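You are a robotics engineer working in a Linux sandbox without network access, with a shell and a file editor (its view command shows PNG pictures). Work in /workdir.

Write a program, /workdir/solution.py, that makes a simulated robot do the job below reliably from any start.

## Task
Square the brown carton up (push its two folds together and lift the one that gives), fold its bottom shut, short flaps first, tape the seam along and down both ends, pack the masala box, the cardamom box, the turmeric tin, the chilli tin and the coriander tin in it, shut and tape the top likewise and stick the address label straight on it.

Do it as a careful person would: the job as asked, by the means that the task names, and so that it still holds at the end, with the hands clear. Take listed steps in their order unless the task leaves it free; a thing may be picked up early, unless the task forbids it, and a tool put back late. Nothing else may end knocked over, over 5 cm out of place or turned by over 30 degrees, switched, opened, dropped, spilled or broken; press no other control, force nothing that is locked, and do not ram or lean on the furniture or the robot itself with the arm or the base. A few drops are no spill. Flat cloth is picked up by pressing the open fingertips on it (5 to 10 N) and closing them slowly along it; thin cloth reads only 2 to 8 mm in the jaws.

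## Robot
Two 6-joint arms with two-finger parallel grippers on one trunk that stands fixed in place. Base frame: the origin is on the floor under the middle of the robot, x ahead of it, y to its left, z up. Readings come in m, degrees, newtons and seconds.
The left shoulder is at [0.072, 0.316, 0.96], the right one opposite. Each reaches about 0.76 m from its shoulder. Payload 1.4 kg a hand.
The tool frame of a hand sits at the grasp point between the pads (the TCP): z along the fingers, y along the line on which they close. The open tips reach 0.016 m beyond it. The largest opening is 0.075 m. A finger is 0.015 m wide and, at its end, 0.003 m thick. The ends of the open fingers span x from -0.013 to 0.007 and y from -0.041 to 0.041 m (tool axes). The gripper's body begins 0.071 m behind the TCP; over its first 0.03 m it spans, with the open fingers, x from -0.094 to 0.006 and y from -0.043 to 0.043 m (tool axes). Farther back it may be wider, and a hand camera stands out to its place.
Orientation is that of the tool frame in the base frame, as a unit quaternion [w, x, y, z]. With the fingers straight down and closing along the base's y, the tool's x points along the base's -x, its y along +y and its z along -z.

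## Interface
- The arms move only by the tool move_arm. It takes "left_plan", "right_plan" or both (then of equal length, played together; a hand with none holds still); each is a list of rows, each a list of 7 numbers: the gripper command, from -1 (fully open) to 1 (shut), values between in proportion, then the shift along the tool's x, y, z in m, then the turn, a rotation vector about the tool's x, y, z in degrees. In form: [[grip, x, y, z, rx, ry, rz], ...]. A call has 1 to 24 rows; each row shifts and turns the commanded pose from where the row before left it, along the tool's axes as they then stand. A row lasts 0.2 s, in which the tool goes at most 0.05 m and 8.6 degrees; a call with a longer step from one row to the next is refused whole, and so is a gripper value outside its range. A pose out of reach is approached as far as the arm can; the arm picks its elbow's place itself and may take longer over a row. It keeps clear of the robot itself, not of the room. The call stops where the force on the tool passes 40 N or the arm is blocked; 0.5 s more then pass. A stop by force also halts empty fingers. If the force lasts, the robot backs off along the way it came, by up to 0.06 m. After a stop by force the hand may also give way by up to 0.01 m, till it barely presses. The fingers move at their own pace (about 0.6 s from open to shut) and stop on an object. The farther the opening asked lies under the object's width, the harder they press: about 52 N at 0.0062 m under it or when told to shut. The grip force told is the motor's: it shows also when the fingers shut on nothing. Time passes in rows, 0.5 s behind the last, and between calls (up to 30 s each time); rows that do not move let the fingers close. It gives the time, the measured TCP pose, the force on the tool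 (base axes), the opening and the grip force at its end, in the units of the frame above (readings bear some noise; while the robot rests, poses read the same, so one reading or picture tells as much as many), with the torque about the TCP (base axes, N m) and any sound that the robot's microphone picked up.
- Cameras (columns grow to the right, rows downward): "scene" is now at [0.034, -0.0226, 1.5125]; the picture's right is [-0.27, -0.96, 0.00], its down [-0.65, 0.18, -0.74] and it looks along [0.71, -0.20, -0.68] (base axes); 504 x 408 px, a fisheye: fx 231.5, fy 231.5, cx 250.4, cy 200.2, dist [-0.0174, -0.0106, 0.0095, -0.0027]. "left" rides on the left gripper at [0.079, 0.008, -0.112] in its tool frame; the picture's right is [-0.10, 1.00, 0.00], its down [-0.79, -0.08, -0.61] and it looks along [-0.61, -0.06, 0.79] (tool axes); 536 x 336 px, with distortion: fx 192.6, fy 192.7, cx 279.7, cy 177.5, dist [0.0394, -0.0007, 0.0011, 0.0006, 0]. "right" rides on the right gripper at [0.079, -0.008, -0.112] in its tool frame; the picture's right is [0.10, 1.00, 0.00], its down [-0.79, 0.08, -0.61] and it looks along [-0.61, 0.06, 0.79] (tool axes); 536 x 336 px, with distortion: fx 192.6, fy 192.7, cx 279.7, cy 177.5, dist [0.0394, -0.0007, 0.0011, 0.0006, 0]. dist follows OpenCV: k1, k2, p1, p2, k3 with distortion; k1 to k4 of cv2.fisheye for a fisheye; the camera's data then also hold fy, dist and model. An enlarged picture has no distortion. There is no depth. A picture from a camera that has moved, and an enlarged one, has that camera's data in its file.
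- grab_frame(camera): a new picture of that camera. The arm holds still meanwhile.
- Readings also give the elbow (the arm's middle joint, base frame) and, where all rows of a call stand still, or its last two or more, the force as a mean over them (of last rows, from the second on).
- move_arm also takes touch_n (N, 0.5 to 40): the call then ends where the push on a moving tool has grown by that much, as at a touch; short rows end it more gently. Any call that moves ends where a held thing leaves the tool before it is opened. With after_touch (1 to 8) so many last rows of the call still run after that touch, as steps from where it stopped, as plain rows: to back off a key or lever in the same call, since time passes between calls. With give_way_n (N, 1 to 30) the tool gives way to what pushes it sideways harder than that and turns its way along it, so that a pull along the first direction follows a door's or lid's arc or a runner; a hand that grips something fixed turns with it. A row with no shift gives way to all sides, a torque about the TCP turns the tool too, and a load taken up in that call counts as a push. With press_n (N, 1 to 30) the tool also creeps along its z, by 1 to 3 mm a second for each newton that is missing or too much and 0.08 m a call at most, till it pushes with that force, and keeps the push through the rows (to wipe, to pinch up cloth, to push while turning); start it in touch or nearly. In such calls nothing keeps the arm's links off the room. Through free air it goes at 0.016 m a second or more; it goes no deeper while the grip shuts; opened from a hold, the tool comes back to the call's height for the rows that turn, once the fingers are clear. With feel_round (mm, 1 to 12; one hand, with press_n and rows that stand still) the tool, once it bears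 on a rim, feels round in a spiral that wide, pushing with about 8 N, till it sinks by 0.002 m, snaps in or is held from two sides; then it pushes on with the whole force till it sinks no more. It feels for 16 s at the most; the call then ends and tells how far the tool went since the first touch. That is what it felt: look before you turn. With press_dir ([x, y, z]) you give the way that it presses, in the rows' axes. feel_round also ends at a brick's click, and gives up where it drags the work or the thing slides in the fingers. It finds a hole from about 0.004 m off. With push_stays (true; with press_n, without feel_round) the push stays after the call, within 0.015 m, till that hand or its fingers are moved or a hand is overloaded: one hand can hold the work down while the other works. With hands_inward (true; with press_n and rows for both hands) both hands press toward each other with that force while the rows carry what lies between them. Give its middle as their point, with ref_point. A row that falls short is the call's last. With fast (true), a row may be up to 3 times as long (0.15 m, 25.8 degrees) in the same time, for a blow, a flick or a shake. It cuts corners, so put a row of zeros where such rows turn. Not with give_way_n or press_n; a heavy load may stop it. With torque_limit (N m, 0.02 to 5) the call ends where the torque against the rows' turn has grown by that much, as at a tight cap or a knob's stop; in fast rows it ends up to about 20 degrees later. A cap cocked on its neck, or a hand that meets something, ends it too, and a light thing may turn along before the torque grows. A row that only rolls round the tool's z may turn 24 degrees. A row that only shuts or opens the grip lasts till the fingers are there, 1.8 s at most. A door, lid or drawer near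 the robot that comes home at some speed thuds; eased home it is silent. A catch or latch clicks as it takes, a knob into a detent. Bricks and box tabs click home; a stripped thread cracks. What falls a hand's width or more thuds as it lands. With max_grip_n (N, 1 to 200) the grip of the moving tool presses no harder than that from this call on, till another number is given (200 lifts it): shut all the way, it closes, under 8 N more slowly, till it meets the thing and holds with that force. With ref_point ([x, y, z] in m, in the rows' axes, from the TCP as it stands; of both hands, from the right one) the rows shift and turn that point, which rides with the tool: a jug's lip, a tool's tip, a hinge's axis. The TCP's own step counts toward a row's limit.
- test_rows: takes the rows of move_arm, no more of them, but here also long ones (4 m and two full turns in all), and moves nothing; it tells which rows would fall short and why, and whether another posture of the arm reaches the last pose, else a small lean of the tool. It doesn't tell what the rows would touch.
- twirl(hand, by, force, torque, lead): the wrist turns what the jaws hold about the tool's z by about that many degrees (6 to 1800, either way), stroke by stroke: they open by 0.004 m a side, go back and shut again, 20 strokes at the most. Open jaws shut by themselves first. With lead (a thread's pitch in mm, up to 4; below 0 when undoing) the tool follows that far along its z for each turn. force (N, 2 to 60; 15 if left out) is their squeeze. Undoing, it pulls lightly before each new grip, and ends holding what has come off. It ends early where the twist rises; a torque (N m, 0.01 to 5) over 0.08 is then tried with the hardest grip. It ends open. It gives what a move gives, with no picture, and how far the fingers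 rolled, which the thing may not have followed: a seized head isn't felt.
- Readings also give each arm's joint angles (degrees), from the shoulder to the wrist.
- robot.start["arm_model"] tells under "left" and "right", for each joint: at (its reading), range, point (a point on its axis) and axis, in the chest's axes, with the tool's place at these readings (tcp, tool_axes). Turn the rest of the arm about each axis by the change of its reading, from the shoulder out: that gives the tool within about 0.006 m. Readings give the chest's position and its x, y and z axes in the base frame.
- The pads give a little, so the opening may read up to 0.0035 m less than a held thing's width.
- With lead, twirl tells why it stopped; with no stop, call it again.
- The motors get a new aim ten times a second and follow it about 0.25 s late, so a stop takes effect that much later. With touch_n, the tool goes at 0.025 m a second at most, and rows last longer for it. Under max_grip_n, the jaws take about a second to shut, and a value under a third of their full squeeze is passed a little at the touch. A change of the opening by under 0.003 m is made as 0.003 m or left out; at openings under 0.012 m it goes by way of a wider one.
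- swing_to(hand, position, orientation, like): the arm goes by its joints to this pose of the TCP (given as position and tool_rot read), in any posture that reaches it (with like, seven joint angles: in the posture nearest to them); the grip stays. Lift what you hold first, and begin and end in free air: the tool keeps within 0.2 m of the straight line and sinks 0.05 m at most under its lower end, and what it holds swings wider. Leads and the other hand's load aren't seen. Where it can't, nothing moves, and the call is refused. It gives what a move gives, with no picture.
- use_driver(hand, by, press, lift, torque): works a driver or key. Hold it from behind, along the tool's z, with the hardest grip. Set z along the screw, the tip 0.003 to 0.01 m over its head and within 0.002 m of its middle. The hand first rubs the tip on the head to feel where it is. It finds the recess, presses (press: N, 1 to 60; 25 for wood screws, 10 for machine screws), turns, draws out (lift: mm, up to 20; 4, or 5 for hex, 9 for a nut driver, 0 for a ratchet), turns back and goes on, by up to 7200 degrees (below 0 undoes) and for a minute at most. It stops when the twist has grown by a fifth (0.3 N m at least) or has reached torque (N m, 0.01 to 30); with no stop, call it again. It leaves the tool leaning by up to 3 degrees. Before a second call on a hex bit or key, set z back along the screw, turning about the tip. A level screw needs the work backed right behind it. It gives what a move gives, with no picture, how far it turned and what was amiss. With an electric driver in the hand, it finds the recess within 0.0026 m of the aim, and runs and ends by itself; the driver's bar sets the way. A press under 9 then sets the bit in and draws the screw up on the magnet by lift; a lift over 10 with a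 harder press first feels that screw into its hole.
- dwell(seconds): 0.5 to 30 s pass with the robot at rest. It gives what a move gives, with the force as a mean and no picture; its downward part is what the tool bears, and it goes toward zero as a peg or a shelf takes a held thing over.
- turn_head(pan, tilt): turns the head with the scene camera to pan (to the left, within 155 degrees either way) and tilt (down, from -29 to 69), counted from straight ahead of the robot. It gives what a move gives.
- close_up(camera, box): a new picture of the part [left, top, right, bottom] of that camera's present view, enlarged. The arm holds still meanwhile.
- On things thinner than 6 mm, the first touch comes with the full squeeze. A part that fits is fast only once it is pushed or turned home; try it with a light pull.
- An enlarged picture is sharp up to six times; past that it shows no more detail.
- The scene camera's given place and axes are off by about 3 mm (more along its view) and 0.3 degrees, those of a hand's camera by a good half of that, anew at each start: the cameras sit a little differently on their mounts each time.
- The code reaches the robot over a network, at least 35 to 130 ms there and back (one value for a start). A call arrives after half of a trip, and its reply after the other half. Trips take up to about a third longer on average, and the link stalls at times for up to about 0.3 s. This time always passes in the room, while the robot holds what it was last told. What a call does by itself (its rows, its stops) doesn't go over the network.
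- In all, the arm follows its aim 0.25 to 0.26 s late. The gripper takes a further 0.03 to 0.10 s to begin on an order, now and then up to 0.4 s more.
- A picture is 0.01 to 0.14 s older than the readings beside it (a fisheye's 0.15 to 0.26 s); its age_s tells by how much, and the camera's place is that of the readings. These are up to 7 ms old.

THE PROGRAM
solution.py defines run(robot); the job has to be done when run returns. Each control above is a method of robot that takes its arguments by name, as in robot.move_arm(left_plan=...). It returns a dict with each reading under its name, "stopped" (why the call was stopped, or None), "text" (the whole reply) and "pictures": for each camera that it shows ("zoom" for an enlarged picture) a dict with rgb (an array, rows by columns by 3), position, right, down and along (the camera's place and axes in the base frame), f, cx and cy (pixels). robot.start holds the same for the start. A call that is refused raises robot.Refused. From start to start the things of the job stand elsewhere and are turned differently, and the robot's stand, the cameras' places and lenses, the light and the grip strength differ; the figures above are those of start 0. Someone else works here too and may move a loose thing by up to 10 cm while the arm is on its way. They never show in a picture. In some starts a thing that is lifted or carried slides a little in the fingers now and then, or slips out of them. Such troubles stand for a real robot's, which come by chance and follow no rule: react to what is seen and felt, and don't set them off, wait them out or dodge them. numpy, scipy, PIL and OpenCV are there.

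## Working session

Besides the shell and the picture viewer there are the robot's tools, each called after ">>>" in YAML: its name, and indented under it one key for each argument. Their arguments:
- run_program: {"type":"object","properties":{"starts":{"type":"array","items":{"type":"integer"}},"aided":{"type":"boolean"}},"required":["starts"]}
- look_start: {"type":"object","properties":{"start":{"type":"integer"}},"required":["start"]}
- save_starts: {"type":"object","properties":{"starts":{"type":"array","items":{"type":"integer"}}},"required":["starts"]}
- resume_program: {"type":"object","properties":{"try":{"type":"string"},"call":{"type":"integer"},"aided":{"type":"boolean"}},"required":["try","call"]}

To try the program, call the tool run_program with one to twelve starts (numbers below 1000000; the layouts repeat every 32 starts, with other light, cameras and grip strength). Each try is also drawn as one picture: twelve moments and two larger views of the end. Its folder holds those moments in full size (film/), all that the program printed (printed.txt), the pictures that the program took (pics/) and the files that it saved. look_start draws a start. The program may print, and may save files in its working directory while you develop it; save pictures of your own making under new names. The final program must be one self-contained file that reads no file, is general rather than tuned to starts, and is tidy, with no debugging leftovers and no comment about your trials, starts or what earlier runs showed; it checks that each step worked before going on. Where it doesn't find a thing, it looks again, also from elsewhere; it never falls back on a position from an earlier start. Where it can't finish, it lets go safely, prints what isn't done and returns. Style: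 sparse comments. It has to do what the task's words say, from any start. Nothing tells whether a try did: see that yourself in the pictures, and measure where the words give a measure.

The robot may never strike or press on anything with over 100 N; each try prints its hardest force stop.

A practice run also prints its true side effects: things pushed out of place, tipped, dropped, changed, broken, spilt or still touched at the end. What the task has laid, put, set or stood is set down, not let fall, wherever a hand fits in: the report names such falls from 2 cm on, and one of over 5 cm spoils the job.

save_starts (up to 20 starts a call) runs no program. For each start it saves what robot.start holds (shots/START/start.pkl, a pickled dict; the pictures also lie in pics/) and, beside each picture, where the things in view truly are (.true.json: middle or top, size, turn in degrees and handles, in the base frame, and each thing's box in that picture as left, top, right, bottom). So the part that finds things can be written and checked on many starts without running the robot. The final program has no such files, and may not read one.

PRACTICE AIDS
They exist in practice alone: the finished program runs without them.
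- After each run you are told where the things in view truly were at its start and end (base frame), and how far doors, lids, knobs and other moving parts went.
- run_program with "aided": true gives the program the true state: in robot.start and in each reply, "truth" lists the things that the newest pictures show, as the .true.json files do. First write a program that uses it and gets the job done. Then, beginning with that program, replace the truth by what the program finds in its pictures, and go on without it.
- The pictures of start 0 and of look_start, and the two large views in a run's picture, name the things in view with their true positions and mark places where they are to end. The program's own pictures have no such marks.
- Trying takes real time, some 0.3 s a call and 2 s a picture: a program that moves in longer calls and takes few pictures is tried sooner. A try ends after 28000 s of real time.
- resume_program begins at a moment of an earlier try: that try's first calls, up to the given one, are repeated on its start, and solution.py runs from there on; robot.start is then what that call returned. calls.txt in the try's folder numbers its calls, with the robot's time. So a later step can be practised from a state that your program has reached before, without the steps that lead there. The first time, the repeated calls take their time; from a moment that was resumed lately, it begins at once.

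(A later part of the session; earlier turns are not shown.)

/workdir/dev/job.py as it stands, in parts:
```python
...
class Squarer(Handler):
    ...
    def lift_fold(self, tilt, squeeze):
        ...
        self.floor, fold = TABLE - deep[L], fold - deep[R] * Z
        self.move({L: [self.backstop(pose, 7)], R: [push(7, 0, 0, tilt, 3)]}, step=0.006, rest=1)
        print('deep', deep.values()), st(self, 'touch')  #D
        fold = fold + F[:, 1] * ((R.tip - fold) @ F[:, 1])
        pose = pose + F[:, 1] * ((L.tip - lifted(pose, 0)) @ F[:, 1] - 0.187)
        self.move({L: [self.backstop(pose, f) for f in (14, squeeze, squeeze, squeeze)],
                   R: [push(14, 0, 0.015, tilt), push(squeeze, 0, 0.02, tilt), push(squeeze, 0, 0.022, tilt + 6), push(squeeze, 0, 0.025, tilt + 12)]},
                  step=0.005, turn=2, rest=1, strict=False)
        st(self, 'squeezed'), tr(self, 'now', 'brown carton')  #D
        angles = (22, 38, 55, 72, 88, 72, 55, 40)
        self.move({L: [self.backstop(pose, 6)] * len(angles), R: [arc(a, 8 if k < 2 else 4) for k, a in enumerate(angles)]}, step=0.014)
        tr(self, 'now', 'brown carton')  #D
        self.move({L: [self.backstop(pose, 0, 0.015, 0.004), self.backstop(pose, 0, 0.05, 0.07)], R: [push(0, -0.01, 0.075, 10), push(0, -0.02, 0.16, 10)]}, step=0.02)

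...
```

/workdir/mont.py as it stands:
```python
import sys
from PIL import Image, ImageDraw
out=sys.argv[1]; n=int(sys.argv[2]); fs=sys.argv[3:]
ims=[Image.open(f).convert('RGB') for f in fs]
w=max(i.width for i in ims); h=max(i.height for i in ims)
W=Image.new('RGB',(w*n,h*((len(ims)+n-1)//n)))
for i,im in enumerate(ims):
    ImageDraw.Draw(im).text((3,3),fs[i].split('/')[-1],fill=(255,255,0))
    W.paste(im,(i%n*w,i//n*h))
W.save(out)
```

View /tmp/m.png

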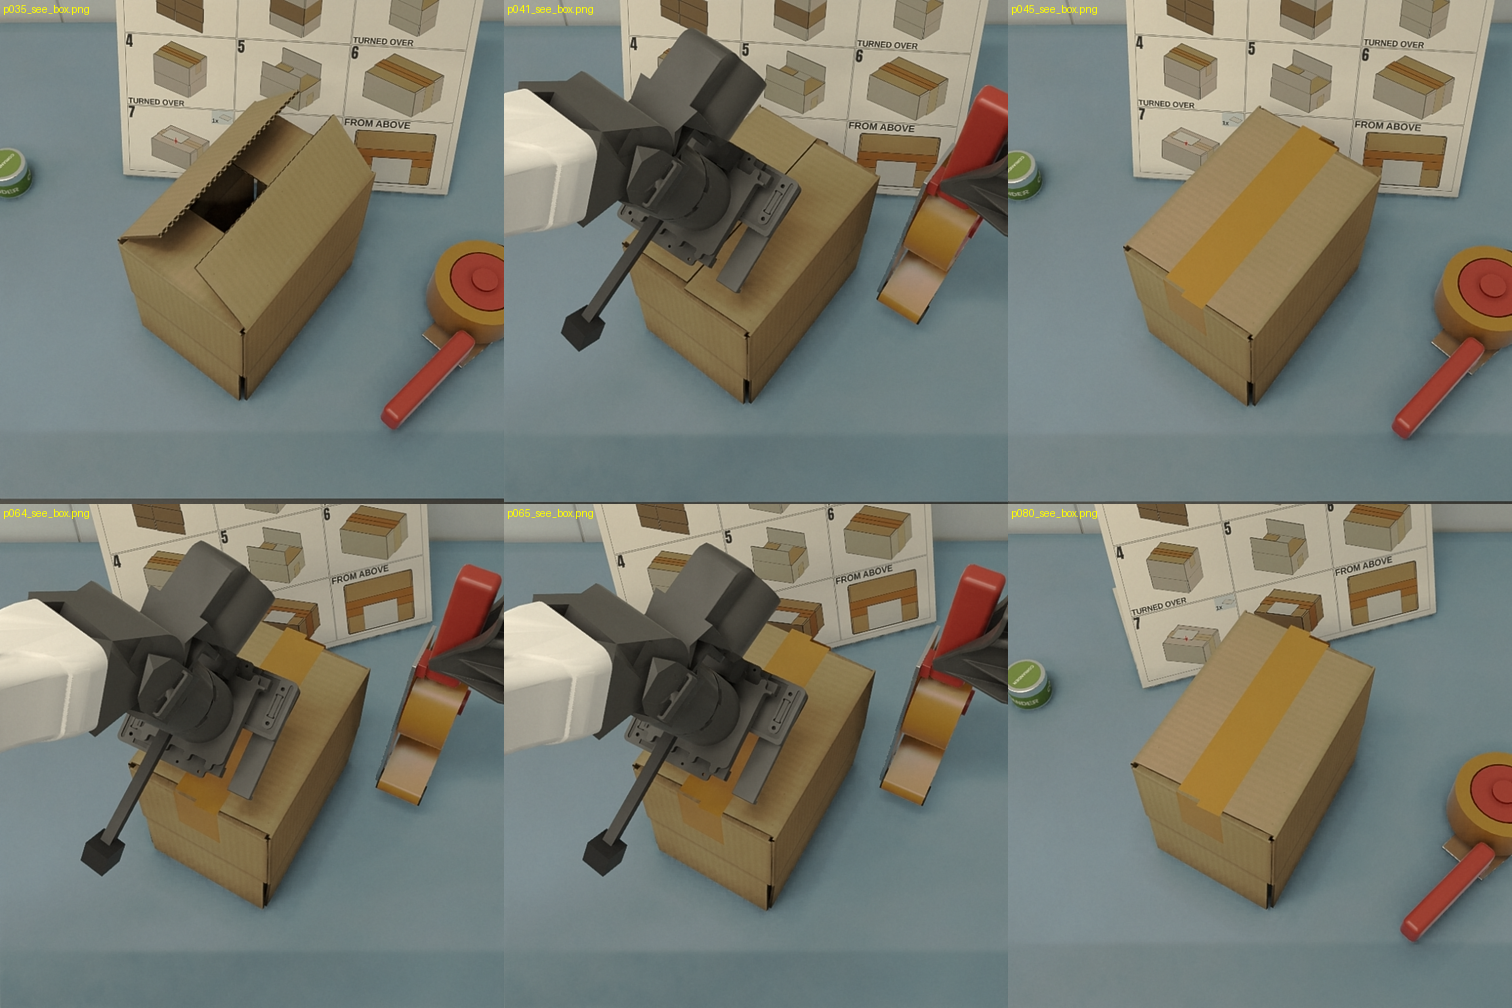

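```bash
cd /workdir; grep -m1 '^table' runs/133_start110/log.txt; grep -m1 parking runs/133_start110/log.txt; tail -12 runs/133_start110/calls.txt | cut -c1-260; cd runs/133_start110; python3 ../../mont.py /tmp/m.png 3 $(ls p*.png | tail -9); cd ../..; ./lg1 133 114 '== crease_flaps' 50 | cut -c1-150
```

```text
table 0.329 [-0.704  0.704] [ 0.796 -0.216  0.224] [-6.  -0.5  5.6 -3.   2.2 -0.5]
parking [  0.375  -0.24  -75.   ] 1.5
328 745.4 s move_arm
329 746.4 s move_arm
330 746.5 s grab_frame
331 750.9 s move_arm
332 755.6 s move_arm
333 757.0 s move_arm
334 761.1 s move_arm
335 764.5 s move_arm
336 764.6 s close_up
337 765.1 s close_up
338 767.5 s close_up
339 769.8 s close_up
== crease_flaps @174 t=428 cpu=66
 reached l t445 319,68,982 e -3,4,-2 F 2,-2,1 gap 0.0
 reached r t445 518,-57,980 e -7,-1,-4 F 6,1,2 gap 0.0
 T: bbf=-4 bc 474,82,866/152/90 lbf=111 rbf=113
short [([ 0.055, -0.013, -0.021]), ([-0.065, -0.009, -0.02 ])]
 T: bbf=-4 bc 476,80,866/152/90 lbf=57 rbf=57
seen box 438,16 152,3,42,50,0,-5 err 2,1 0.2 90
 nip r t489 566,-50,915 e 39,-7,25 F 0,-6,22 gap 7.4
squeeze 17.0
 T: bbf=-4 bc 514,83,885/152/90 btf=-11 lbf=125 rbf=57
 T: bbf=-4 bc 343,107,854/-100/93 lbf=69 rbf=55
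seen box 306,28 170,0,90,90,5,88 err 39,-92 90.0 93
 nip r t525 197,34,889 e -3,-3,-1 F 2,2,-1 gap 4.7
squeeze 0.1
 T: bc 407,127,853/-76/97 bw=97 lw=83 rbf=46 rtf=20 rw=83
 T: bc 407,127,853/-76/97 bw=97 fbf=-6 rbf=46 rtf=20 rw=83
UPSET nip (1,) a short flap was missed
seen box 416,34 191,0,90,90,-13,88 err 83,-75 87.0 97
 TIGHT route right [ 0.021 -0.01 -0.01 ] steer_box
 pinch l t556 464,130,901 e -5,-4,3 F -4,1,0 gap 0.0
 pinch r t556 362,-67,895 e -1,0,-3 F 5,1,-1 gap 0.0
 T: bc 433,120,853/-87/97
 [t=559.1] STOP stopped in row 11 (right hand): the force on the tool passed its limit at 41 N 
UPSET steer_box stopped in row 11 (right hand): the force on the tool passed its limit at 41 N 
seen box 448,74 154,0,90,90,24,88 err 28,-93 88.6 97
 pinch l t597 478,159,902 e 22,24,-5 F 8,13,3 gap 0.0
 pinch r t597 414,3,908 e -17,-18,-16 F -8,-15,3 gap 0.0
 T: bc 500,147,853/-116/95
 steered l t600 474,95,907 e 25,21,1 F 3,10,0 gap 0.0
 steered r t600 394,-53,903 e -21,-16,-19 F -1,-6,1 gap 0.0
 T: bc 496,83,859/-123/101
seen box 435,15 148,0,90,90,24,88 err 18,-109 89.0 98
seen box 435,28 147,0,90,90,24,88 err 18,-97 87.9 98
 nip r t633 341,79,888 e 0,2,-2 F 1,0,-1 gap 4.6
squeeze 0.1
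 T: bc 539,53,853/-120/98 bw=98 lw=82 rbf=46 rtf=21 rw=82
 T: bbf=-8 bc 539,53,853/-120/98 bw=98 rbf=46 rtf=21 rw=82
UPSET nip (1,) a short flap was missed
seen box 492,-6 148,0,90,90,24,88 err 19,-98 87.8 98
 pinch l t664 536,73,898 e 27,18,-9 F 12,12,1 gap 0.0
 pinch r t664 454,-75,907 e -16,-16,-14 F -11,-13,3 gap 0.0
 T: bc 546,63,853/-120/95
 steered l t667 481,90,899 e 29,12,-8 F 11,8,0 gap 0.0
 steered r t667 390,-54,903 e -24,-17,-19 F -1,-9,2 gap 0.0
 T: bc 505,67,856/-157/98
seen box 435,15 148,0,90,90,24,88 err -1,-101 -88.0 98
seen box 448,19 145,0,90,90,24,88 err 12,-97 88.5 98
 nip r t701 355,72,891 e -1,0,1 F 1,1,0 gap 5.1
squeeze 0.0
 T: bc 554,46,853/-120/98 bw=98 lw=82 rbf=46 rtf=21 rw=82
```

View /tmp/m.png

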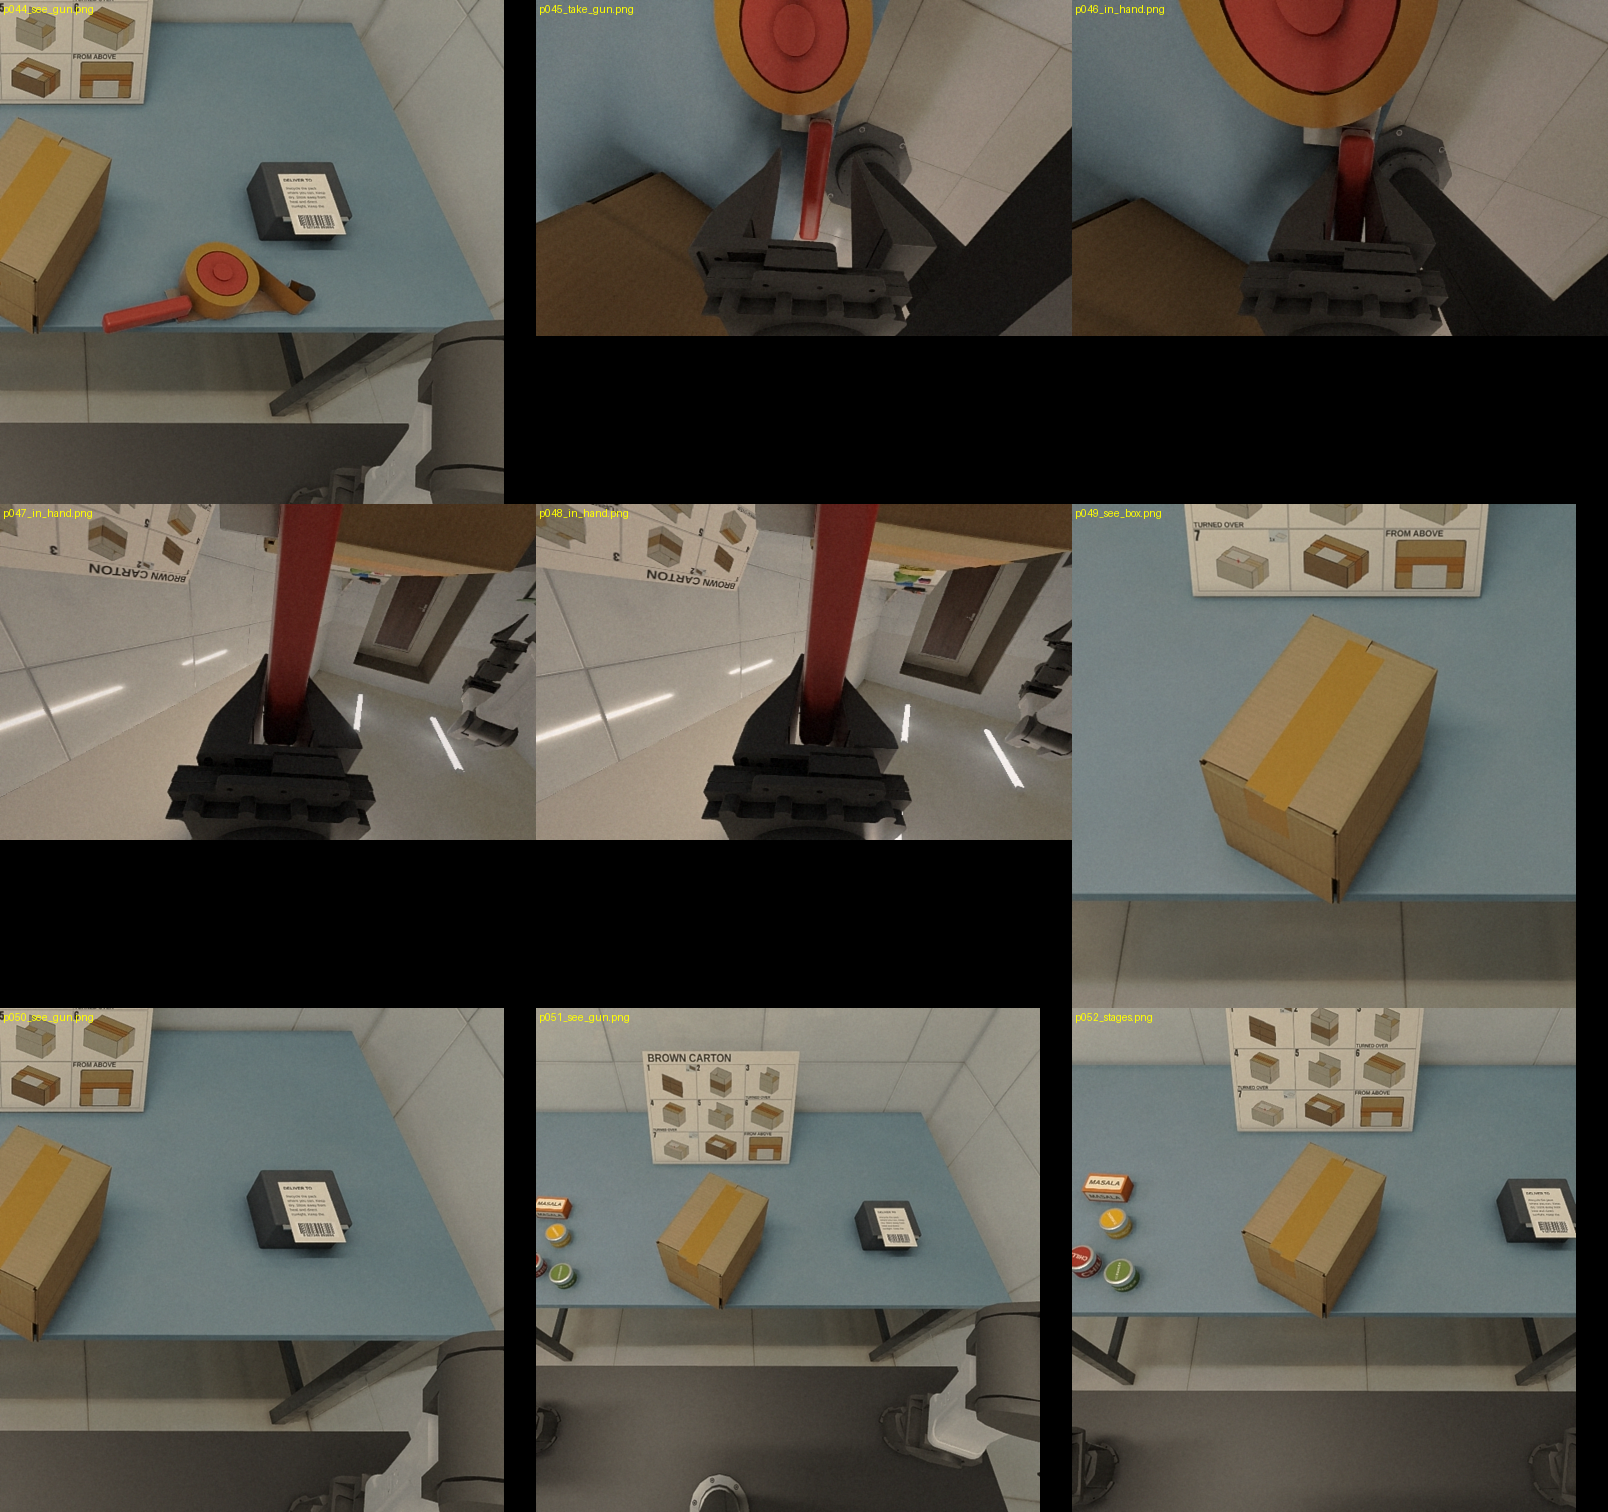

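```bash
cd /workdir; for d in runs/133_*; do echo -n "${d##*t} "; grep -A2 ' nip r' $d/log.txt | grep -v '^--' | head -6 | sed 's/brown carton //; s/nip r t[0-9]* //; s/squeeze/sq/; s/[a-z]*[tw]f\?=[-0-9]* //g; s/[bf]bf=[-0-9]* //g; s/  */ /g' | tr '\n' ' '; echo; done; cd runs/133_start114; ls p*.png | tail -22 | tr '\n' ' '; ls film
```

```text
110  528,-43,892 e -1,1,0 F 4,2,5 gap 8.1 sq 30.8  T: 464,78,866/158/90 lbf=172 lw=86  340,31,890 e 0,-3,0 F 3,2,4 gap 8.1 sq 40.1  T: 479,75,866/158/90 rbf=172 
111  514,-40,889 e -3,3,-1 F 0,0,1 gap 8.3 sq 37.6  T: 456,90,867/155/90 lbf=172 lw=86  326,63,893 e 4,1,3 F 1,-1,4 gap 8.3 sq 26.6  T: 464,88,872/153/90 rbf=172 
112  516,-42,891 e 0,1,0 F -1,0,1 gap 7.9 sq 37.1  T: 460,85,867/154/90 lbf=172  334,54,892 e 2,-1,2 F 2,1,4 gap 8.4 sq 25.4  T: 478,78,869/151/90 rbf=172 
113  521,-43,898 e 1,1,8 F -6,-2,5 gap 7.8 sq 25.1  T: 454,72,867/159/90 lbf=172 lw=86  322,28,892 e 0,-4,2 F -1,-2,0 gap 7.8 sq 24.9  T: 463,77,867/160/90 rbf=172 
114  566,-50,915 e 39,-7,25 F 0,-6,22 gap 7.4 sq 17.0  T: 514,83,885/152/90 lbf=125 rbf=57  197,34,889 e -3,-3,-1 F 2,2,-1 gap 4.7 sq 0.1  T: 407,127,853/-76/97 rbf=46 rw=83 
115  524,-39,898 e -1,3,7 F 5,4,9 gap 7.4 sq 35.2  T: 458,77,866/158/90 lbf=172 lw=85  339,52,895 e 7,2,5 F -1,-3,1 gap 7.4 sq 36.1  T: 479,80,867/155/90 rbf=172 
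116  519,-41,893 e -3,4,3 F -7,-3,3 gap 7.5 sq 28.8  T: 456,79,866/159/90 lbf=172 lw=84  327,47,893 e 3,-3,3 F 2,1,4 gap 8.2 sq 36.7  T: 471,78,869/153/90 rbf=172 
117  524,-44,887 e 0,0,0 F 0,0,1 gap 8.5 sq 36.3  T: 463,80,866/157/90 lbf=172 lw=85  334,51,893 e 2,-2,3 F -1,-3,1 gap 7.8 sq 37.6  T: 476,83,867/153/90 lbf=98 rbf=172 
118  532,-46,892 e -1,0,0 F 6,2,5 gap 8.1 sq 38.8  T: 468,76,866/159/90 lbf=172 lw=84  339,44,894 e 6,2,4 F -1,-2,0 gap 7.8 sq 29.3  T: 476,81,867/156/90 rbf=172 
119  525,-52,894 e -3,0,1 F 2,1,3 gap 7.8 sq 39.4  T: 461,65,866/158/90 lbf=172 lw=85  338,26,891 e -1,0,1 F 3,2,2 gap 8.2 sq 34.9  T: 477,68,866/159/90 rbf=172 
120  522,-44,893 e -2,1,0 F 3,2,4 gap 7.6 sq 30.8  T: 461,78,867/157/90 lbf=172 lw=85  333,42,893 e 2,-2,3 F -1,-1,0 gap 7.8 sq 42.3  T: 474,82,866/157/90 rbf=172 
138  527,-47,892 e -1,1,1 F 0,0,3 gap 8.1 sq 35.6  T: 462,73,867/159/90 lbf=172 lw=86  342,36,893 e 1,-1,3 F 3,2,3 gap 7.8 sq 37.6  T: 481,79,867/159/90 rbf=172 
p021_see_gun.png p022_take_gun.png p023_see_gun.png p024_see_tube.png p025_stands.png p026_see_box.png p027_see_box.png p028_see_box.png p029_see_box.png p030_see_box.png p031_see_box.png p032_see_box.png p033_see_box.png p034_see_box.png p035_see_box.png p036_see_box.png p037_see_box.png p038_see_box.png p039_see_box.png p040_see_box.png p041_see_box.png p042_stages.png 00_0s.png
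01_40s.png
02_68s.png
03_103s.png
04_134s.png
05_198s.png
06_250s.png
07_349s.png
08_440s.png
09_613s.png
10_729s.png
11_817s.png
```

```bash
cd /workdir; ./lg1 133 112 'slot chilli' 40; grep -n "^GOODS" -B3 -A6 dev/see.py; grep -n "def find_goods\b" -B12 -A62 dev/see.py; grep -n "def ignore" -A28 dev/see.py
```

```text
slot chilli tin 74,33 10
hover chilli tin 4 3 4 0
 grip l t1128 489,410,770 e 3,1,2 F -2,-1,1 gap 52.3
 [t=1131.0] STOP stopped in row 1 (left hand): the held thing left the tool
UPSET pack_one stopped in row 1 (left hand): the held thing left the tool; the commanded pose is now the measured one
seen box 428,13 147,0,-29,-28,-28,-23 err 0,-1 0.5 90
AGAIN the chilli tin is not in the carton
slot chilli tin 74,33 9
hover chilli tin 4 3 5 0
 grip l t1148 504,416,767 e 1,3,-1 F -1,0,1 gap 52.3
 [t=1153.5] heard: thud
 [t=1153.5] STOP stopped in row 12 (left hand): the held thing left the tool
UPSET pack_one stopped in row 12 (left hand): the held thing left the tool; the commanded pose is now the measured one
seen box 428,14 147,0,-29,-29,-28,-23 err 0,-1 0.1 90
AGAIN the chilli tin is not in the carton
slot chilli tin 74,33 10
FAILED pack one of the goods is not to be seen
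 T: bc 470,79,792/-33/90
3-LENGTH, WIDTH, HEIGHT, FLAP = 0.22, 0.15, 0.101, 0.076
4-BLUE = vec(86, 103, 117)
5-PACKET, TIN = vec(0.085, 0.048, 0.036), vec(0.054, 0.054, 0.041)
6:GOODS = {'masala box': (PACKET, 13, 29, 0.47), 'cardamom box': (PACKET, 155, 192, 0.37), 'turmeric tin': (TIN, 39, 56, 0.56),
7-         'chilli tin': (TIN, -14, 12, 0.48), 'coriander tin': (TIN, 66, 125, 0.3)}
8-LABEL = vec(0.114, 0.076, 0.0)
9-LABEL_Z = TABLE + 0.075
10-CORNERS = np.array([[i, j, k] for i in (-0.5, 0.5) for j in (-0.5, 0.5) for k in (-0.5, 0.5)])
11-RING = np.array([[np.cos(a) / 2, np.sin(a) / 2, k] for a in np.linspace(0, 2 * np.pi, 20, endpoint=False) for k in (-0.5, 0.5)])
12-
162-def goods_shape(name, pose, base=TABLE):
163-    size = GOODS[name][0]
164-    return placed([(RING if size is TIN else CORNERS) * size], pose, base + size[2] / 2)
165-
166-
167-def goods_colour(pic, name):
168-    """Where its colour shows, where that cannot be shaded cardboard, and what speaks for or against it at each pixel."""
169-    own = pic.coloured(*GOODS[name][1:])
170-    sure = own & ~(pic.coloured(24, 39, 0) & (pic.sat < 0.66))
171-    return own, sure, np.where(own, 1.3 + 0.7 * sure, 0.7 * (pic.val > 0.3) - 1.4 * pic.table - 1.2 * pic.coloured(29, 48, 0.3) * (pic.sat < 0.62))
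172-
173-
174:def find_goods(pic, name, where):
175-    """Pose of a packet or tin that stands on the table at a place that where accepts."""
176-    (own, _, score), packet = goods_colour(pic, name), GOODS[name][0] is PACKET
177-    found = []
178-    for area, p in [k for k in pic.blobs(own, TABLE + 0.025, 9) if 0.0002 < k[0] < 0.009 and where(k[1])][:4]:
179-        guesses = [(*p[:2], a) for a in (range(0, 180, 15) if packet else [0])]
180-        pose = pic.fit(score, lambda x: goods_shape(name, x), guesses, (0.008, 0.008, 10 * packet))
181-        found.append((pic.share(score, goods_shape(name, pose)), pose))
182-    fits, pose = max(found, key=lambda k: k[0], default=(0, None))
183-    return pose if fits > 0.45 else None
184-
185-
186-def find_goods_near(pic, name, pose, base=TABLE):
187-    """How far it is from where it should be, across the line of sight, and how far it is turned."""
188-    score = goods_colour(pic, name)[2]
189-    across = tool(lifted(pose, base + 0.02) - pic.o, pic.R[:, 0])[:, :2]
190-
191-    def shape(x):
192-        return [goods_shape(name, pose + (0, 0, x[2]), base)[0] + across @ x[:2]]
193-
194-    x = pic.fit(score, shape, [(a, b, 0) for a in (-0.015, 0, 0.015) for b in (-0.015, 0, 0.015)], (0.006, 0.006, 6 * (GOODS[name][0] is PACKET)), 4)
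195-    if DEBUG: print(name, x.round(3), round(pic.share(score, shape(x)), 2))  #D
196-    return (across @ x[:2], x[2]) if pic.share(score, shape(x)) > 0.45 else None
197-
198-
199-def find_held(pic, name, near, base):
200-    score = goods_colour(pic, name)[2]
201-    guesses = [near + (x, y, 0) for x in (-0.012, 0, 0.012) for y in (-0.012, 0, 0.012)]
202-    pose = pic.fit(score, lambda x: goods_shape(name, x, base), guesses, (0.005, 0.005, 0), 3)
203-    return pose if pic.share(score, goods_shape(name, pose, base)) > 0.45 else None
204-
205-
206-def find_packed(pic, name, box, rim):
207-    """Pose of a thing in the open carton, of which only a part may show."""
208-    (_, sure, score), packet = goods_colour(pic, name), GOODS[name][0] is PACKET
209-    mouth = pic.mask(placed([CORNERS * (LENGTH - 0.006, WIDTH - 0.006, 0)], box, rim))
210-    blobs = [p for area, p in pic.blobs(sure & (mouth > 0), TABLE + 0.04, 3) if area > 0.0003]
211-    if blobs:
212-        guesses = [(*(p[:2] + (x, y)), box[2] + a) for p in blobs[:3] for x in (-0.02, 0) for y in (-0.015, 0.015) for a in (0, 45, 90, 135)[:1 + 3 * packet]]
213-        return pic.fit(np.minimum(score, 2 * sure + 0.3) * mouth, lambda x: goods_shape(name, x, TABLE + 0.007), guesses, (0.008, 0.008, 8 * packet), 4, 2)
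214-
215-
216-DEBUG = False  #D
217-HUB = RING * (0.071, 0.071, 0.002) + (0.037, 0.0085, 0.056)
218-ROLL = RING * (0.11, 0.11, 0.048) + (0.037, 0.0085, 0.029)
219-HANDLE = CORNERS * (0.124, 0.022, 0.021) + (-0.0897, -0.0178, 0.029)
220-STRIP = np.array([(x, y, z) for x, y in ((0.079, 0.0439), (0.1517, -0.0428), (0.1545, -0.0505), (0.151, -0.059)) for z in (0.005, 0.053)])
221-CHEEK = np.array([(-0.04, 0.01, 0), (-0.04, -0.033, 0), (0.15, -0.06, 0), (0.15, -0.044, 0), (0.045, 0.018, 0)])
222-GUN_RED, GUN_HULL = [HUB, HANDLE], np.vstack([HUB, ROLL, HANDLE, STRIP, CHEEK])
223-
224-
225-def gun_frame(pose):
226-    """Origin and axes of the gun at x, y, yaw and, unless it lies flat, pitch, roll and height over the table."""
227-    x, y, yaw, pitch, roll, h = (*pose, 0, 0, 0)[:6]
228-    (s, c), (v, u) = sincos(pitch), sincos(roll)
229-    G = yawed(yaw) @ np.array([[c, s * v, s * u], [0, u, -v], [-s, c * v, c * u]])
230-    return vec(x - 0.029 * G[0, 2], y - 0.029 * G[1, 2], TABLE + max(h, 0) - (GUN_HULL @ G[2]).min()), G
231-
232-
233-def find_gun(pic, where, guesses=None):
234-    red, roll = pic.coloured(-14, 14, 0.5), pic.coloured(20, 48, 0.58)
235-    score = red - 0.5 * pic.table - 0.5 * roll
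236-    guesses = guesses or [(*(p - yawed(a) @ part.mean(0))[:2], a) for area, p in pic.blobs(red, TABLE + 0.05)[:4] if area > 0.001 and where(p)
63:    def ignore(self, other, mask):
64-        """Leaves out of all fits what the mask marks in another picture from the same place."""
65-        h, w = self.free.shape
66-        uv = other.project(self.o + self.rays(np.stack(np.meshgrid(np.arange(0, w, 3), np.arange(0, h, 3)), -1) + 1))
67-        self.free *= 1 - cv2.resize(cv2.remap(mask.astype(np.float32), uv.astype(np.float32), None, cv2.INTER_LINEAR), (w, h))
68-        return self
69-
70-    def table_colour(self):
71-        h, w = self.rgb.shape[:2]
72-        u = self.project([(x, y, TABLE) for x in np.arange(0.33, 0.86, 0.01) for y in np.arange(-0.58, 0.62, 0.01)
73-                          if (vec(x, y, TABLE) - self.o) @ self.R[:, 2] > 0.05]).astype(int)
74-        u = u[(u >= 0).all(1) & (u < (w, h)).all(1)]
75-        seen = cv2.blur(self.rgb, (3, 3))[u[:, 1], u[:, 0]] + 1.0
76-        seen = seen[seen[:, 1] > 0.7 * np.median(seen[:, 1])]
77-        cold = seen[:, 2] / seen[:, 0]
78-        return np.median(seen[cold > 0.9 * np.percentile(cold, 80)], 0)
79-
80-    def coloured(self, low, high, sat):
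81-        return ((self.hue - low) % 360 < high - low) & (self.sat > sat) & (self.val > 0.13)
82-
83-    def card(self):
84-        """Speaks for cardboard (1) or for bare table (-1) at each pixel."""
85-        return (np.clip(self.warm / 0.12 - 1, 0, 1) * self.coloured(18, 65, 0.1) - self.table).astype(np.float32)
86-
87-    def paint(self, image, part, value):
88-        cv2.fillConvexPoly(image, cv2.convexHull(np.clip(self.project(part) * 16, -1e5, 1e5).astype(np.int32)), value, shift=4)
89-
90-    def mask(self, parts):
91-        mask = np.zeros(self.rgb.shape[:2], np.uint8)
```

```bash
cd /workdir; grep -B8 -A10 'UPSET overbend' runs/133_start113/log.txt | sed 's/brown carton /bc /; s/  */ /g' | cut -c1-130; echo; ./lg1 133 119 '== pack' 46 | cut -c1-130 | sed 's/[blrf]bf=[0-9]* //g' | tail -38; echo; ./lg1 133 116 '== turn_box' 12 | cut -c1-150; grep -B3 -A1 'was missed' runs/133_start11[56]/log.txt | cut -d/ -f3 | cut -c9-130
```

```text
 touch l t159 369,199,750 e -1,0,4 F 1,13,9 gap 0.0
 touch r t159 381,-182,756 e -10,-23,2 F -4,-9,6 gap 0.0
 squeezed l t164 368,194,751 e 3,20,-20 F -4,22,9 gap 0.0
 squeezed r t164 387,-177,779 e -5,-66,-25 F 5,-21,1 gap 0.0
 T: bc 380,78,742/-87/0 bw=169 lw=11
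 T: bc 382,77,742/-89/0 bw=131 lw=49
seen tube 383,3 2,34 err -2,1 0.0 None
 [t=196.1] STOP stopped in row 11 (right hand): the force on the tool passed its limit at 40 N 
UPSET overbend stopped in row 11 (right hand): the force on the tool passed its limit at 40 N (the readings are from after the sto
 [t=204.5] heard: thud
seen tube 382,91 3,31 err -2,2 0.0 None
seen flat 392,95 7 err 8,6 4.1 None
 drawn l t226 355,106,764 e -21,25,3 F -3,8,24 gap 0.0
 drawn r t226 353,-87,768 e 12,22,3 F 4,6,9 gap 0.0
seen flat 368,38 -5 err -2,-1 0.7 None
 drawn l t257 355,95,764 e -3,16,4 F 0,6,16 gap 0.0
 drawn r t257 358,-95,767 e -15,9,5 F -7,0,7 gap 0.0
seen flat 386,1 -3 err -2,-1 0.9 None
deep dict_values([np.float64(0.0002890520080830461), np.float64(0.0007175632201990023)])

 reached r t1217 357,-94,890 e -2,1,1 F 1,0,1 gap 0.0
 raised l t1220 478,106,904 e 11,13,-7 F 5,7,2 gap 0.0
 raised r t1220 391,-40,909 e -9,-8,-8 F -7,-8,2 gap 0.0
 T: bc 474,97,792/-32/90 ltf=61 rtf=60
 T: bc 474,97,792/-32/90 btf=-12 ftf=-11 ltf=88 rtf=84
 long l t1238 487,59,889 e 13,7,1 F 2,5,3 gap 0.0
 long r t1238 465,-24,864 e 1,-1,10 F 0,-1,4 gap 0.0
 T: bc 482,63,792/-42/90 btf=-12 ftf=18 ltf=88 rtf=84
 shut l t1242 475,55,850 e 8,-3,14 F -2,7,14 gap 0.0
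 shut r t1242 467,-23,982 e 2,-1,3 F 0,0,-2 gap 0.0
 T: bc 469,43,792/-46/90 btf=-12 ftf=3 ltf=87 rtf=60
 reached r t1253 372,-68,912 e -3,0,3 F -1,1,1 gap 0.0
 shut l t1257 472,59,837 e 5,1,1 F 0,0,2 gap 0.0
 shut r t1257 402,-12,846 e 5,7,8 F 0,1,2 gap 0.0
 T: bc 469,42,792/-46/90 btf=-12 ftf=3 ltf=87 rtf=65
UPSET fold_long_over () a long flap has not gone home
seen box 414,-13 133,0,65,65,4,-12 err 1,-2 0.4 90
 pinch l t1289 465,55,824 e 21,12,-9 F 11,10,1 gap 0.0
 pinch r t1289 350,-72,826 e -25,-8,-23 F -13,-12,3 gap 0.0
 T: bc 469,39,792/-47/90
 steered l t1291 477,91,823 e 20,12,-11 F 0,6,0 gap 0.0
 steered r t1291 388,-58,826 e -16,-12,-22 F -9,-8,-1 gap 0.0
 T: bc 483,76,792/-35/90
seen box 435,15 148,0,65,65,4,-12 err -4,2 2.0 90
seen box 441,12 146,0,65,65,4,-12 err 2,-1 0.2 90
 reached l t1316 504,125,899 e -3,0,1 F 0,1,1 gap 0.0
 reached r t1316 364,-96,904 e -4,-1,3 F -1,-1,2 gap 0.0
 raised l t1320 488,82,905 e 10,8,-5 F 6,7,2 gap 0.0
 raised r t1320 396,-52,909 e -8,-6,-9 F -7,-8,2 gap 0.0
 T: bc 485,81,792/-34/90 ftf=9 ltf=86 rtf=60
 [t=1336.1] STOP stopped in row 2 (right hand): the force on the tool passed its limit at 56 N 
UPSET fold_long_over () stopped in row 2 (right hand): the force on the tool passed its limit at 56 N 
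seen box 444,18 146,0,65,65,2,-9 err 1,-1 -0.0 90
 reached l t1368 507,129,903 e -2,3,2 F -2,-1,0 gap 0.0
 reached r t1368 366,-84,903 e -6,1,0 F 0,0,3 gap 0.0
 raised l t1371 488,90,907 e 7,10,-3 F 7,6,1 gap 0.0
 raised r t1371 400,-48,911 e -7,-8,-6 F -6,-9,2 gap 0.0
 T: bc 489,84,792/-34/90 btf=2 ftf=6 ltf=79 rtf=60

== turn_box @659 t=1377 cpu=122
label hover 4,-1,-8
label hover 5,0,-8
 [t=1391.8] STOP stopped in row 1 (right hand): the held thing left the tool
 [t=1392.7] STOP stopped in row 2 (right hand): the force on the tool passed its limit at 46 N 
 label r t1393 431,-462,836 e 0,0,0 F -2,1,2 gap 0.2
 peeled r t1395 384,-453,925 e 2,-2,-1 F 1,1,-2 gap 0.2
 carried r t1399 413,-47,957 e -2,0,-5 F -3,-2,0 gap 0.2
== take_label @678 t=1400 cpu=123
held label [-0.003 -0.002 -0.9 17.963 30. ] 0.863671495099078
 T: address label 452,-28,925/-60/44
 dab l t1421 452,-1,860 e 4,-6,14 F -3,3,17 gap 30.1
   put l t114 327,543,768 e 1,3,0 F 1,0,5 gap 52.6
hover cardamom box 0 -1 2 -4
   grip l t128 519,280,768 e -2,0,0 F -2,0,1 gap 0.0
UPSET the cardamom box was missed
seen masala box 499,483 21 err 2,6 -0.8 

   put l t74 368,448,768 e 0,-2,5 F 1,1,7 gap 46.7
hover turmeric tin 48 -10 18 0
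   grip l t91 681,86,772 e 5,-1,4 F -4,2,1 gap 0.0
UPSET the turmeric tin was missed
seen turmeric tin 673,99 0 err 43,9 13.0 
hover turmeric tin 40 -11 26 0
   grip l t117 673,88,764 e 1,0,-4 F -1,1,0 gap 0.0
UPSET the turmeric tin was missed
hover turmeric tin 32 3 8 0
```

```bash
cd /workdir; for s in 113 115 116 117 118 119 120; do echo "# $s"; ./lg1 133 $s '== turn_over' 6 | tail -3 | tr '\n' ' '; echo; ./lg1 133 $s '== pack' 60 | grep -m1 -A9 'raised l' | tr '\n' ' '; echo; done | sed 's/gap 0.0//g; s/[blrf]bf=[0-9]* //g; s/ t[0-9]* [-0-9,]* / /g; s/,792//g; s/\/90//g; s/  */ /g'
```

```text
# 113
 spread l e 3,-6,21 F -3,-2,8 spread r e 18,17,19 F 0,4,9 T: bc 478,91/-31 btf=-51 ftf=-58 
 raised l e 9,12,-14 F 1,10,1 raised r e -8,-11,-7 F -7,-10,3 T: bc 471,124/-28 ltf=60 rtf=64 T: bc 471,124/-28 btf=-10 ftf=-11 ltf=90 rtf=86 long l e -5,0,-4 F -1,6,8 long r e 2,-4,8 F -1,-1,4 T: bc 479,107/-34 btf=-10 ftf=53 ltf=91 rtf=86 shut l e -1,-13,16 F -2,3,19 shut r e 3,0,0 F 0,0,-2 T: bc 481,104/-34 btf=-10 ftf=90 ltf=90 rtf=90 
# 115
 spread l e 5,-4,2 F 0,-3,8 spread r e 12,15,16 F 0,4,8 T: bc 478,91/-30 btf=-59 ftf=-82 
 raised l e 11,9,-6 F 1,8,0 raised r e -9,-12,-9 F -8,-9,2 T: bc 477,94/-30 ltf=59 rtf=60 T: bc 476,93/-30 btf=-11 ftf=-15 ltf=92 rtf=90 long l e -1,2,3 F -1,4,7 long r e -1,-4,4 F -2,-2,4 T: bc 478,90/-31 btf=-11 ftf=51 ltf=92 rtf=90 shut l e 4,-16,20 F 0,1,13 shut r e 1,0,-6 F -1,0,-2 T: bc 481,85/-32 btf=-11 ftf=90 ltf=90 rtf=90 
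# 116
 spread l e 5,-9,10 F -5,-1,7 spread r e 12,13,13 F 1,1,8 T: bc 482,90/-30 btf=-64 ftf=-69 
 raised l e 13,9,-8 F 7,7,3 gap 0.2 raised r e -12,-10,-10 F -9,-9,1 T: bc 481,62/-39 ltf=58 rtf=61 T: bc 481,62/-39 btf=-12 ftf=-13 ltf=92 rtf=86 long l e 0,1,1 F -4,6,5 gap 0.3 long r e 0,-4,9 F -2,-3,3 T: bc 484,53/-42 btf=-12 ftf=50 ltf=92 rtf=86 shut l e -1,-15,19 F 2,3,16 shut r e 3,1,1 F 1,1,-3 T: bc 485,49/-43 btf=-12 ftf=90 ltf=90 rtf=90 
# 117
 spread l e 8,-5,6 F 0,-2,6 spread r e 10,14,15 F -1,1,8 T: bc 477,92/-31 btf=-61 ftf=-76 
 raised l e 7,11,-7 F 4,10,3 raised r e -7,-11,-8 F -6,-9,2 T: bc 468,79/-31 ltf=59 rtf=60 T: bc 468,79/-31 btf=-11 ftf=-14 ltf=92 rtf=87 long l e -6,2,3 F 0,3,5 long r e 2,-2,6 F -4,-2,5 T: bc 471,74/-33 btf=-11 ftf=52 ltf=93 rtf=87 shut l e -3,-15,19 F -1,2,15 shut r e 3,0,-1 F 0,2,-1 T: bc 473,71/-34 btf=-11 ftf=90 ltf=90 rtf=90 
# 118
 spread l e -1,-10,15 F 0,-1,8 spread r e 17,17,20 F 0,3,9 T: bc 475,91/-30 btf=-52 ftf=-59 
 raised l e 8,11,-6 F 6,9,3 raised r e -12,-10,-11 F -7,-10,1 T: bc 481,73/-34 ltf=60 rtf=59 T: bc 481,73/-34 btf=-10 ftf=-11 ltf=87 rtf=85 long l e -1,1,6 F -3,6,6 long r e 2,-4,9 F -1,-1,3 T: bc 486,58/-38 btf=-10 ftf=42 ltf=88 rtf=85 shut l e 1,-16,20 F 0,-1,11 shut r e 3,-2,2 F 0,-1,-3 T: bc 487,52/-39 btf=-10 ftf=90 ltf=90 rtf=90 
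# 119
 spread l e -1,-11,17 F -1,-1,8 spread r e 18,18,16 F 0,3,9 T: bc 476,87/-31 btf=-52 ftf=-58 
 raised l e 11,13,-7 F 5,7,2 raised r e -9,-8,-8 F -7,-8,2 T: bc 474,97/-32 ltf=61 rtf=60 T: bc 474,97/-32 btf=-12 ftf=-11 ltf=88 rtf=84 long l e 13,7,1 F 2,5,3 long r e 1,-1,10 F 0,-1,4 T: bc 482,63/-42 btf=-12 ftf=18 ltf=88 rtf=84 shut l e 8,-3,14 F -2,7,14 shut r e 2,-1,3 F 0,0,-2 T: bc 469,43/-46 btf=-12 ftf=3 ltf=87 rtf=60 
# 120
 spread l e 6,-7,1 F -1,-4,7 spread r e 12,12,12 F -1,1,8 T: bc 476,89/-31 btf=-66 ftf=-83 
 raised l e 10,11,-6 F 8,8,2 raised r e -9,-9,-7 F -8,-9,4 T: bc 473,83/-36 ltf=63 rtf=63 T: bc 473,83/-36 btf=-15 ftf=-15 ltf=90 rtf=86 long l e -5,2,5 F -1,4,5 long r e 0,-5,8 F 0,-1,5 T: bc 476,76/-38 btf=-15 ftf=51 ltf=90 rtf=86 shut l e -5,-14,19 F 1,1,15 shut r e 2,0,0 F 0,-1,-2 T: bc 478,72/-39 btf=-15 ftf=90 ltf=90 rtf=90 
```

```bash
cd /workdir; head -32 runs/133_start116/log.txt | cut -c1-120; cd runs/133_start116; ls p0[01]*.png p02[0-3]*.png | tr '\n' ' '; python3 ../../mont.py /tmp/m.png 3 $(ls p0*_see_goods.png | head -3)
```

```text
table 0.233 [-0.692  0.696] [ 0.704 -0.22   0.216] [-3.4 -0.1  0.6 -1.3 -0.5 -3.6]
seen turmeric tin 676,96 0 err 43,6 14.0 
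seen flat 426,26 -3 err -1,0 0.9 None
seen flat 426,26 -3 err -1,0 0.9 None
zeros left [ 0.05 -0.06 -0.    2.4   1.87 -0.24] [ 0.2 -0.4 -0.  -0.2  4.  -2.9] 204 0.89
seen flat 426,26 -3 err -1,0 0.9 None
zeros right [-0.45 -0.04  0.06 -0.57 -0.81 -3.12] [-0.4  0.6 -0.3  1.3  2.7  1. ] 206 0.9
== survey @28 t=54 cpu=7
seen flat 426,26 -3 err -1,0 0.9 None
hover masala box 0 3 4 0
   grip l t66 462,323,768 e 4,1,0 F -4,-1,1 gap 46.7
   put l t74 368,448,768 e 0,-2,5 F 1,1,7 gap 46.7
hover turmeric tin 48 -10 18 0
   grip l t91 681,86,772 e 5,-1,4 F -4,2,1 gap 0.0
UPSET the turmeric tin was missed
seen turmeric tin 673,99 0 err 43,9 13.0 
hover turmeric tin 40 -11 26 0
   grip l t117 673,88,764 e 1,0,-4 F -1,1,0 gap 0.0
UPSET the turmeric tin was missed
hover turmeric tin 32 3 8 0
   grip l t142 620,96,769 e 0,0,1 F 0,0,0 gap 52.6
   put l t152 401,572,768 e 3,2,3 F -2,-1,5 gap 52.6
   drawn l t171 350,134,764 e 15,-8,1 F 7,-2,13 gap 0.0
   drawn r t171 356,-54,768 e 10,2,2 F 2,-2,16 gap 0.0
seen flat 386,40 -1 err -1,0 0.9 None
deep dict_values([np.float64(0.0006872396456528707), np.float64(0.0008352914632936415)])
   touch l t203 386,238,751 e -2,0,4 F 1,10,8 gap 0.0
   touch r t203 378,-141,756 e -14,-24,1 F -5,-8,7 gap 0.0
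   squeezed l t209 383,234,752 e 2,24,-22 F 0,24,6 gap 0.0
   squeezed r t209 391,-136,781 e -13,-70,-28 F 4,-20,2 gap 0.0
   T: brown carton 392,118,742/-89/0 bw=168 lw=12
   T: brown carton 390,116,742/-92/0 bw=133 lw=47
p001_stages.png p002_see_goods.png p003_see_gun.png p004_see_feeder.png p005_see_flat.png p006_calibrate.png p007_calibrate.png p008_calibrate.png p009_see_flat.png p010_calibrate.png p011_calibrate.png p012_calibrate.png p013_see_flat.png p014_see_flat.png p015_pick.png p016_pick.png p017_see_goods.png p018_pick.png p019_see_goods.png p020_pick.png p021_see_flat.png p022_see_tube.png p023_see_tube.png 
```

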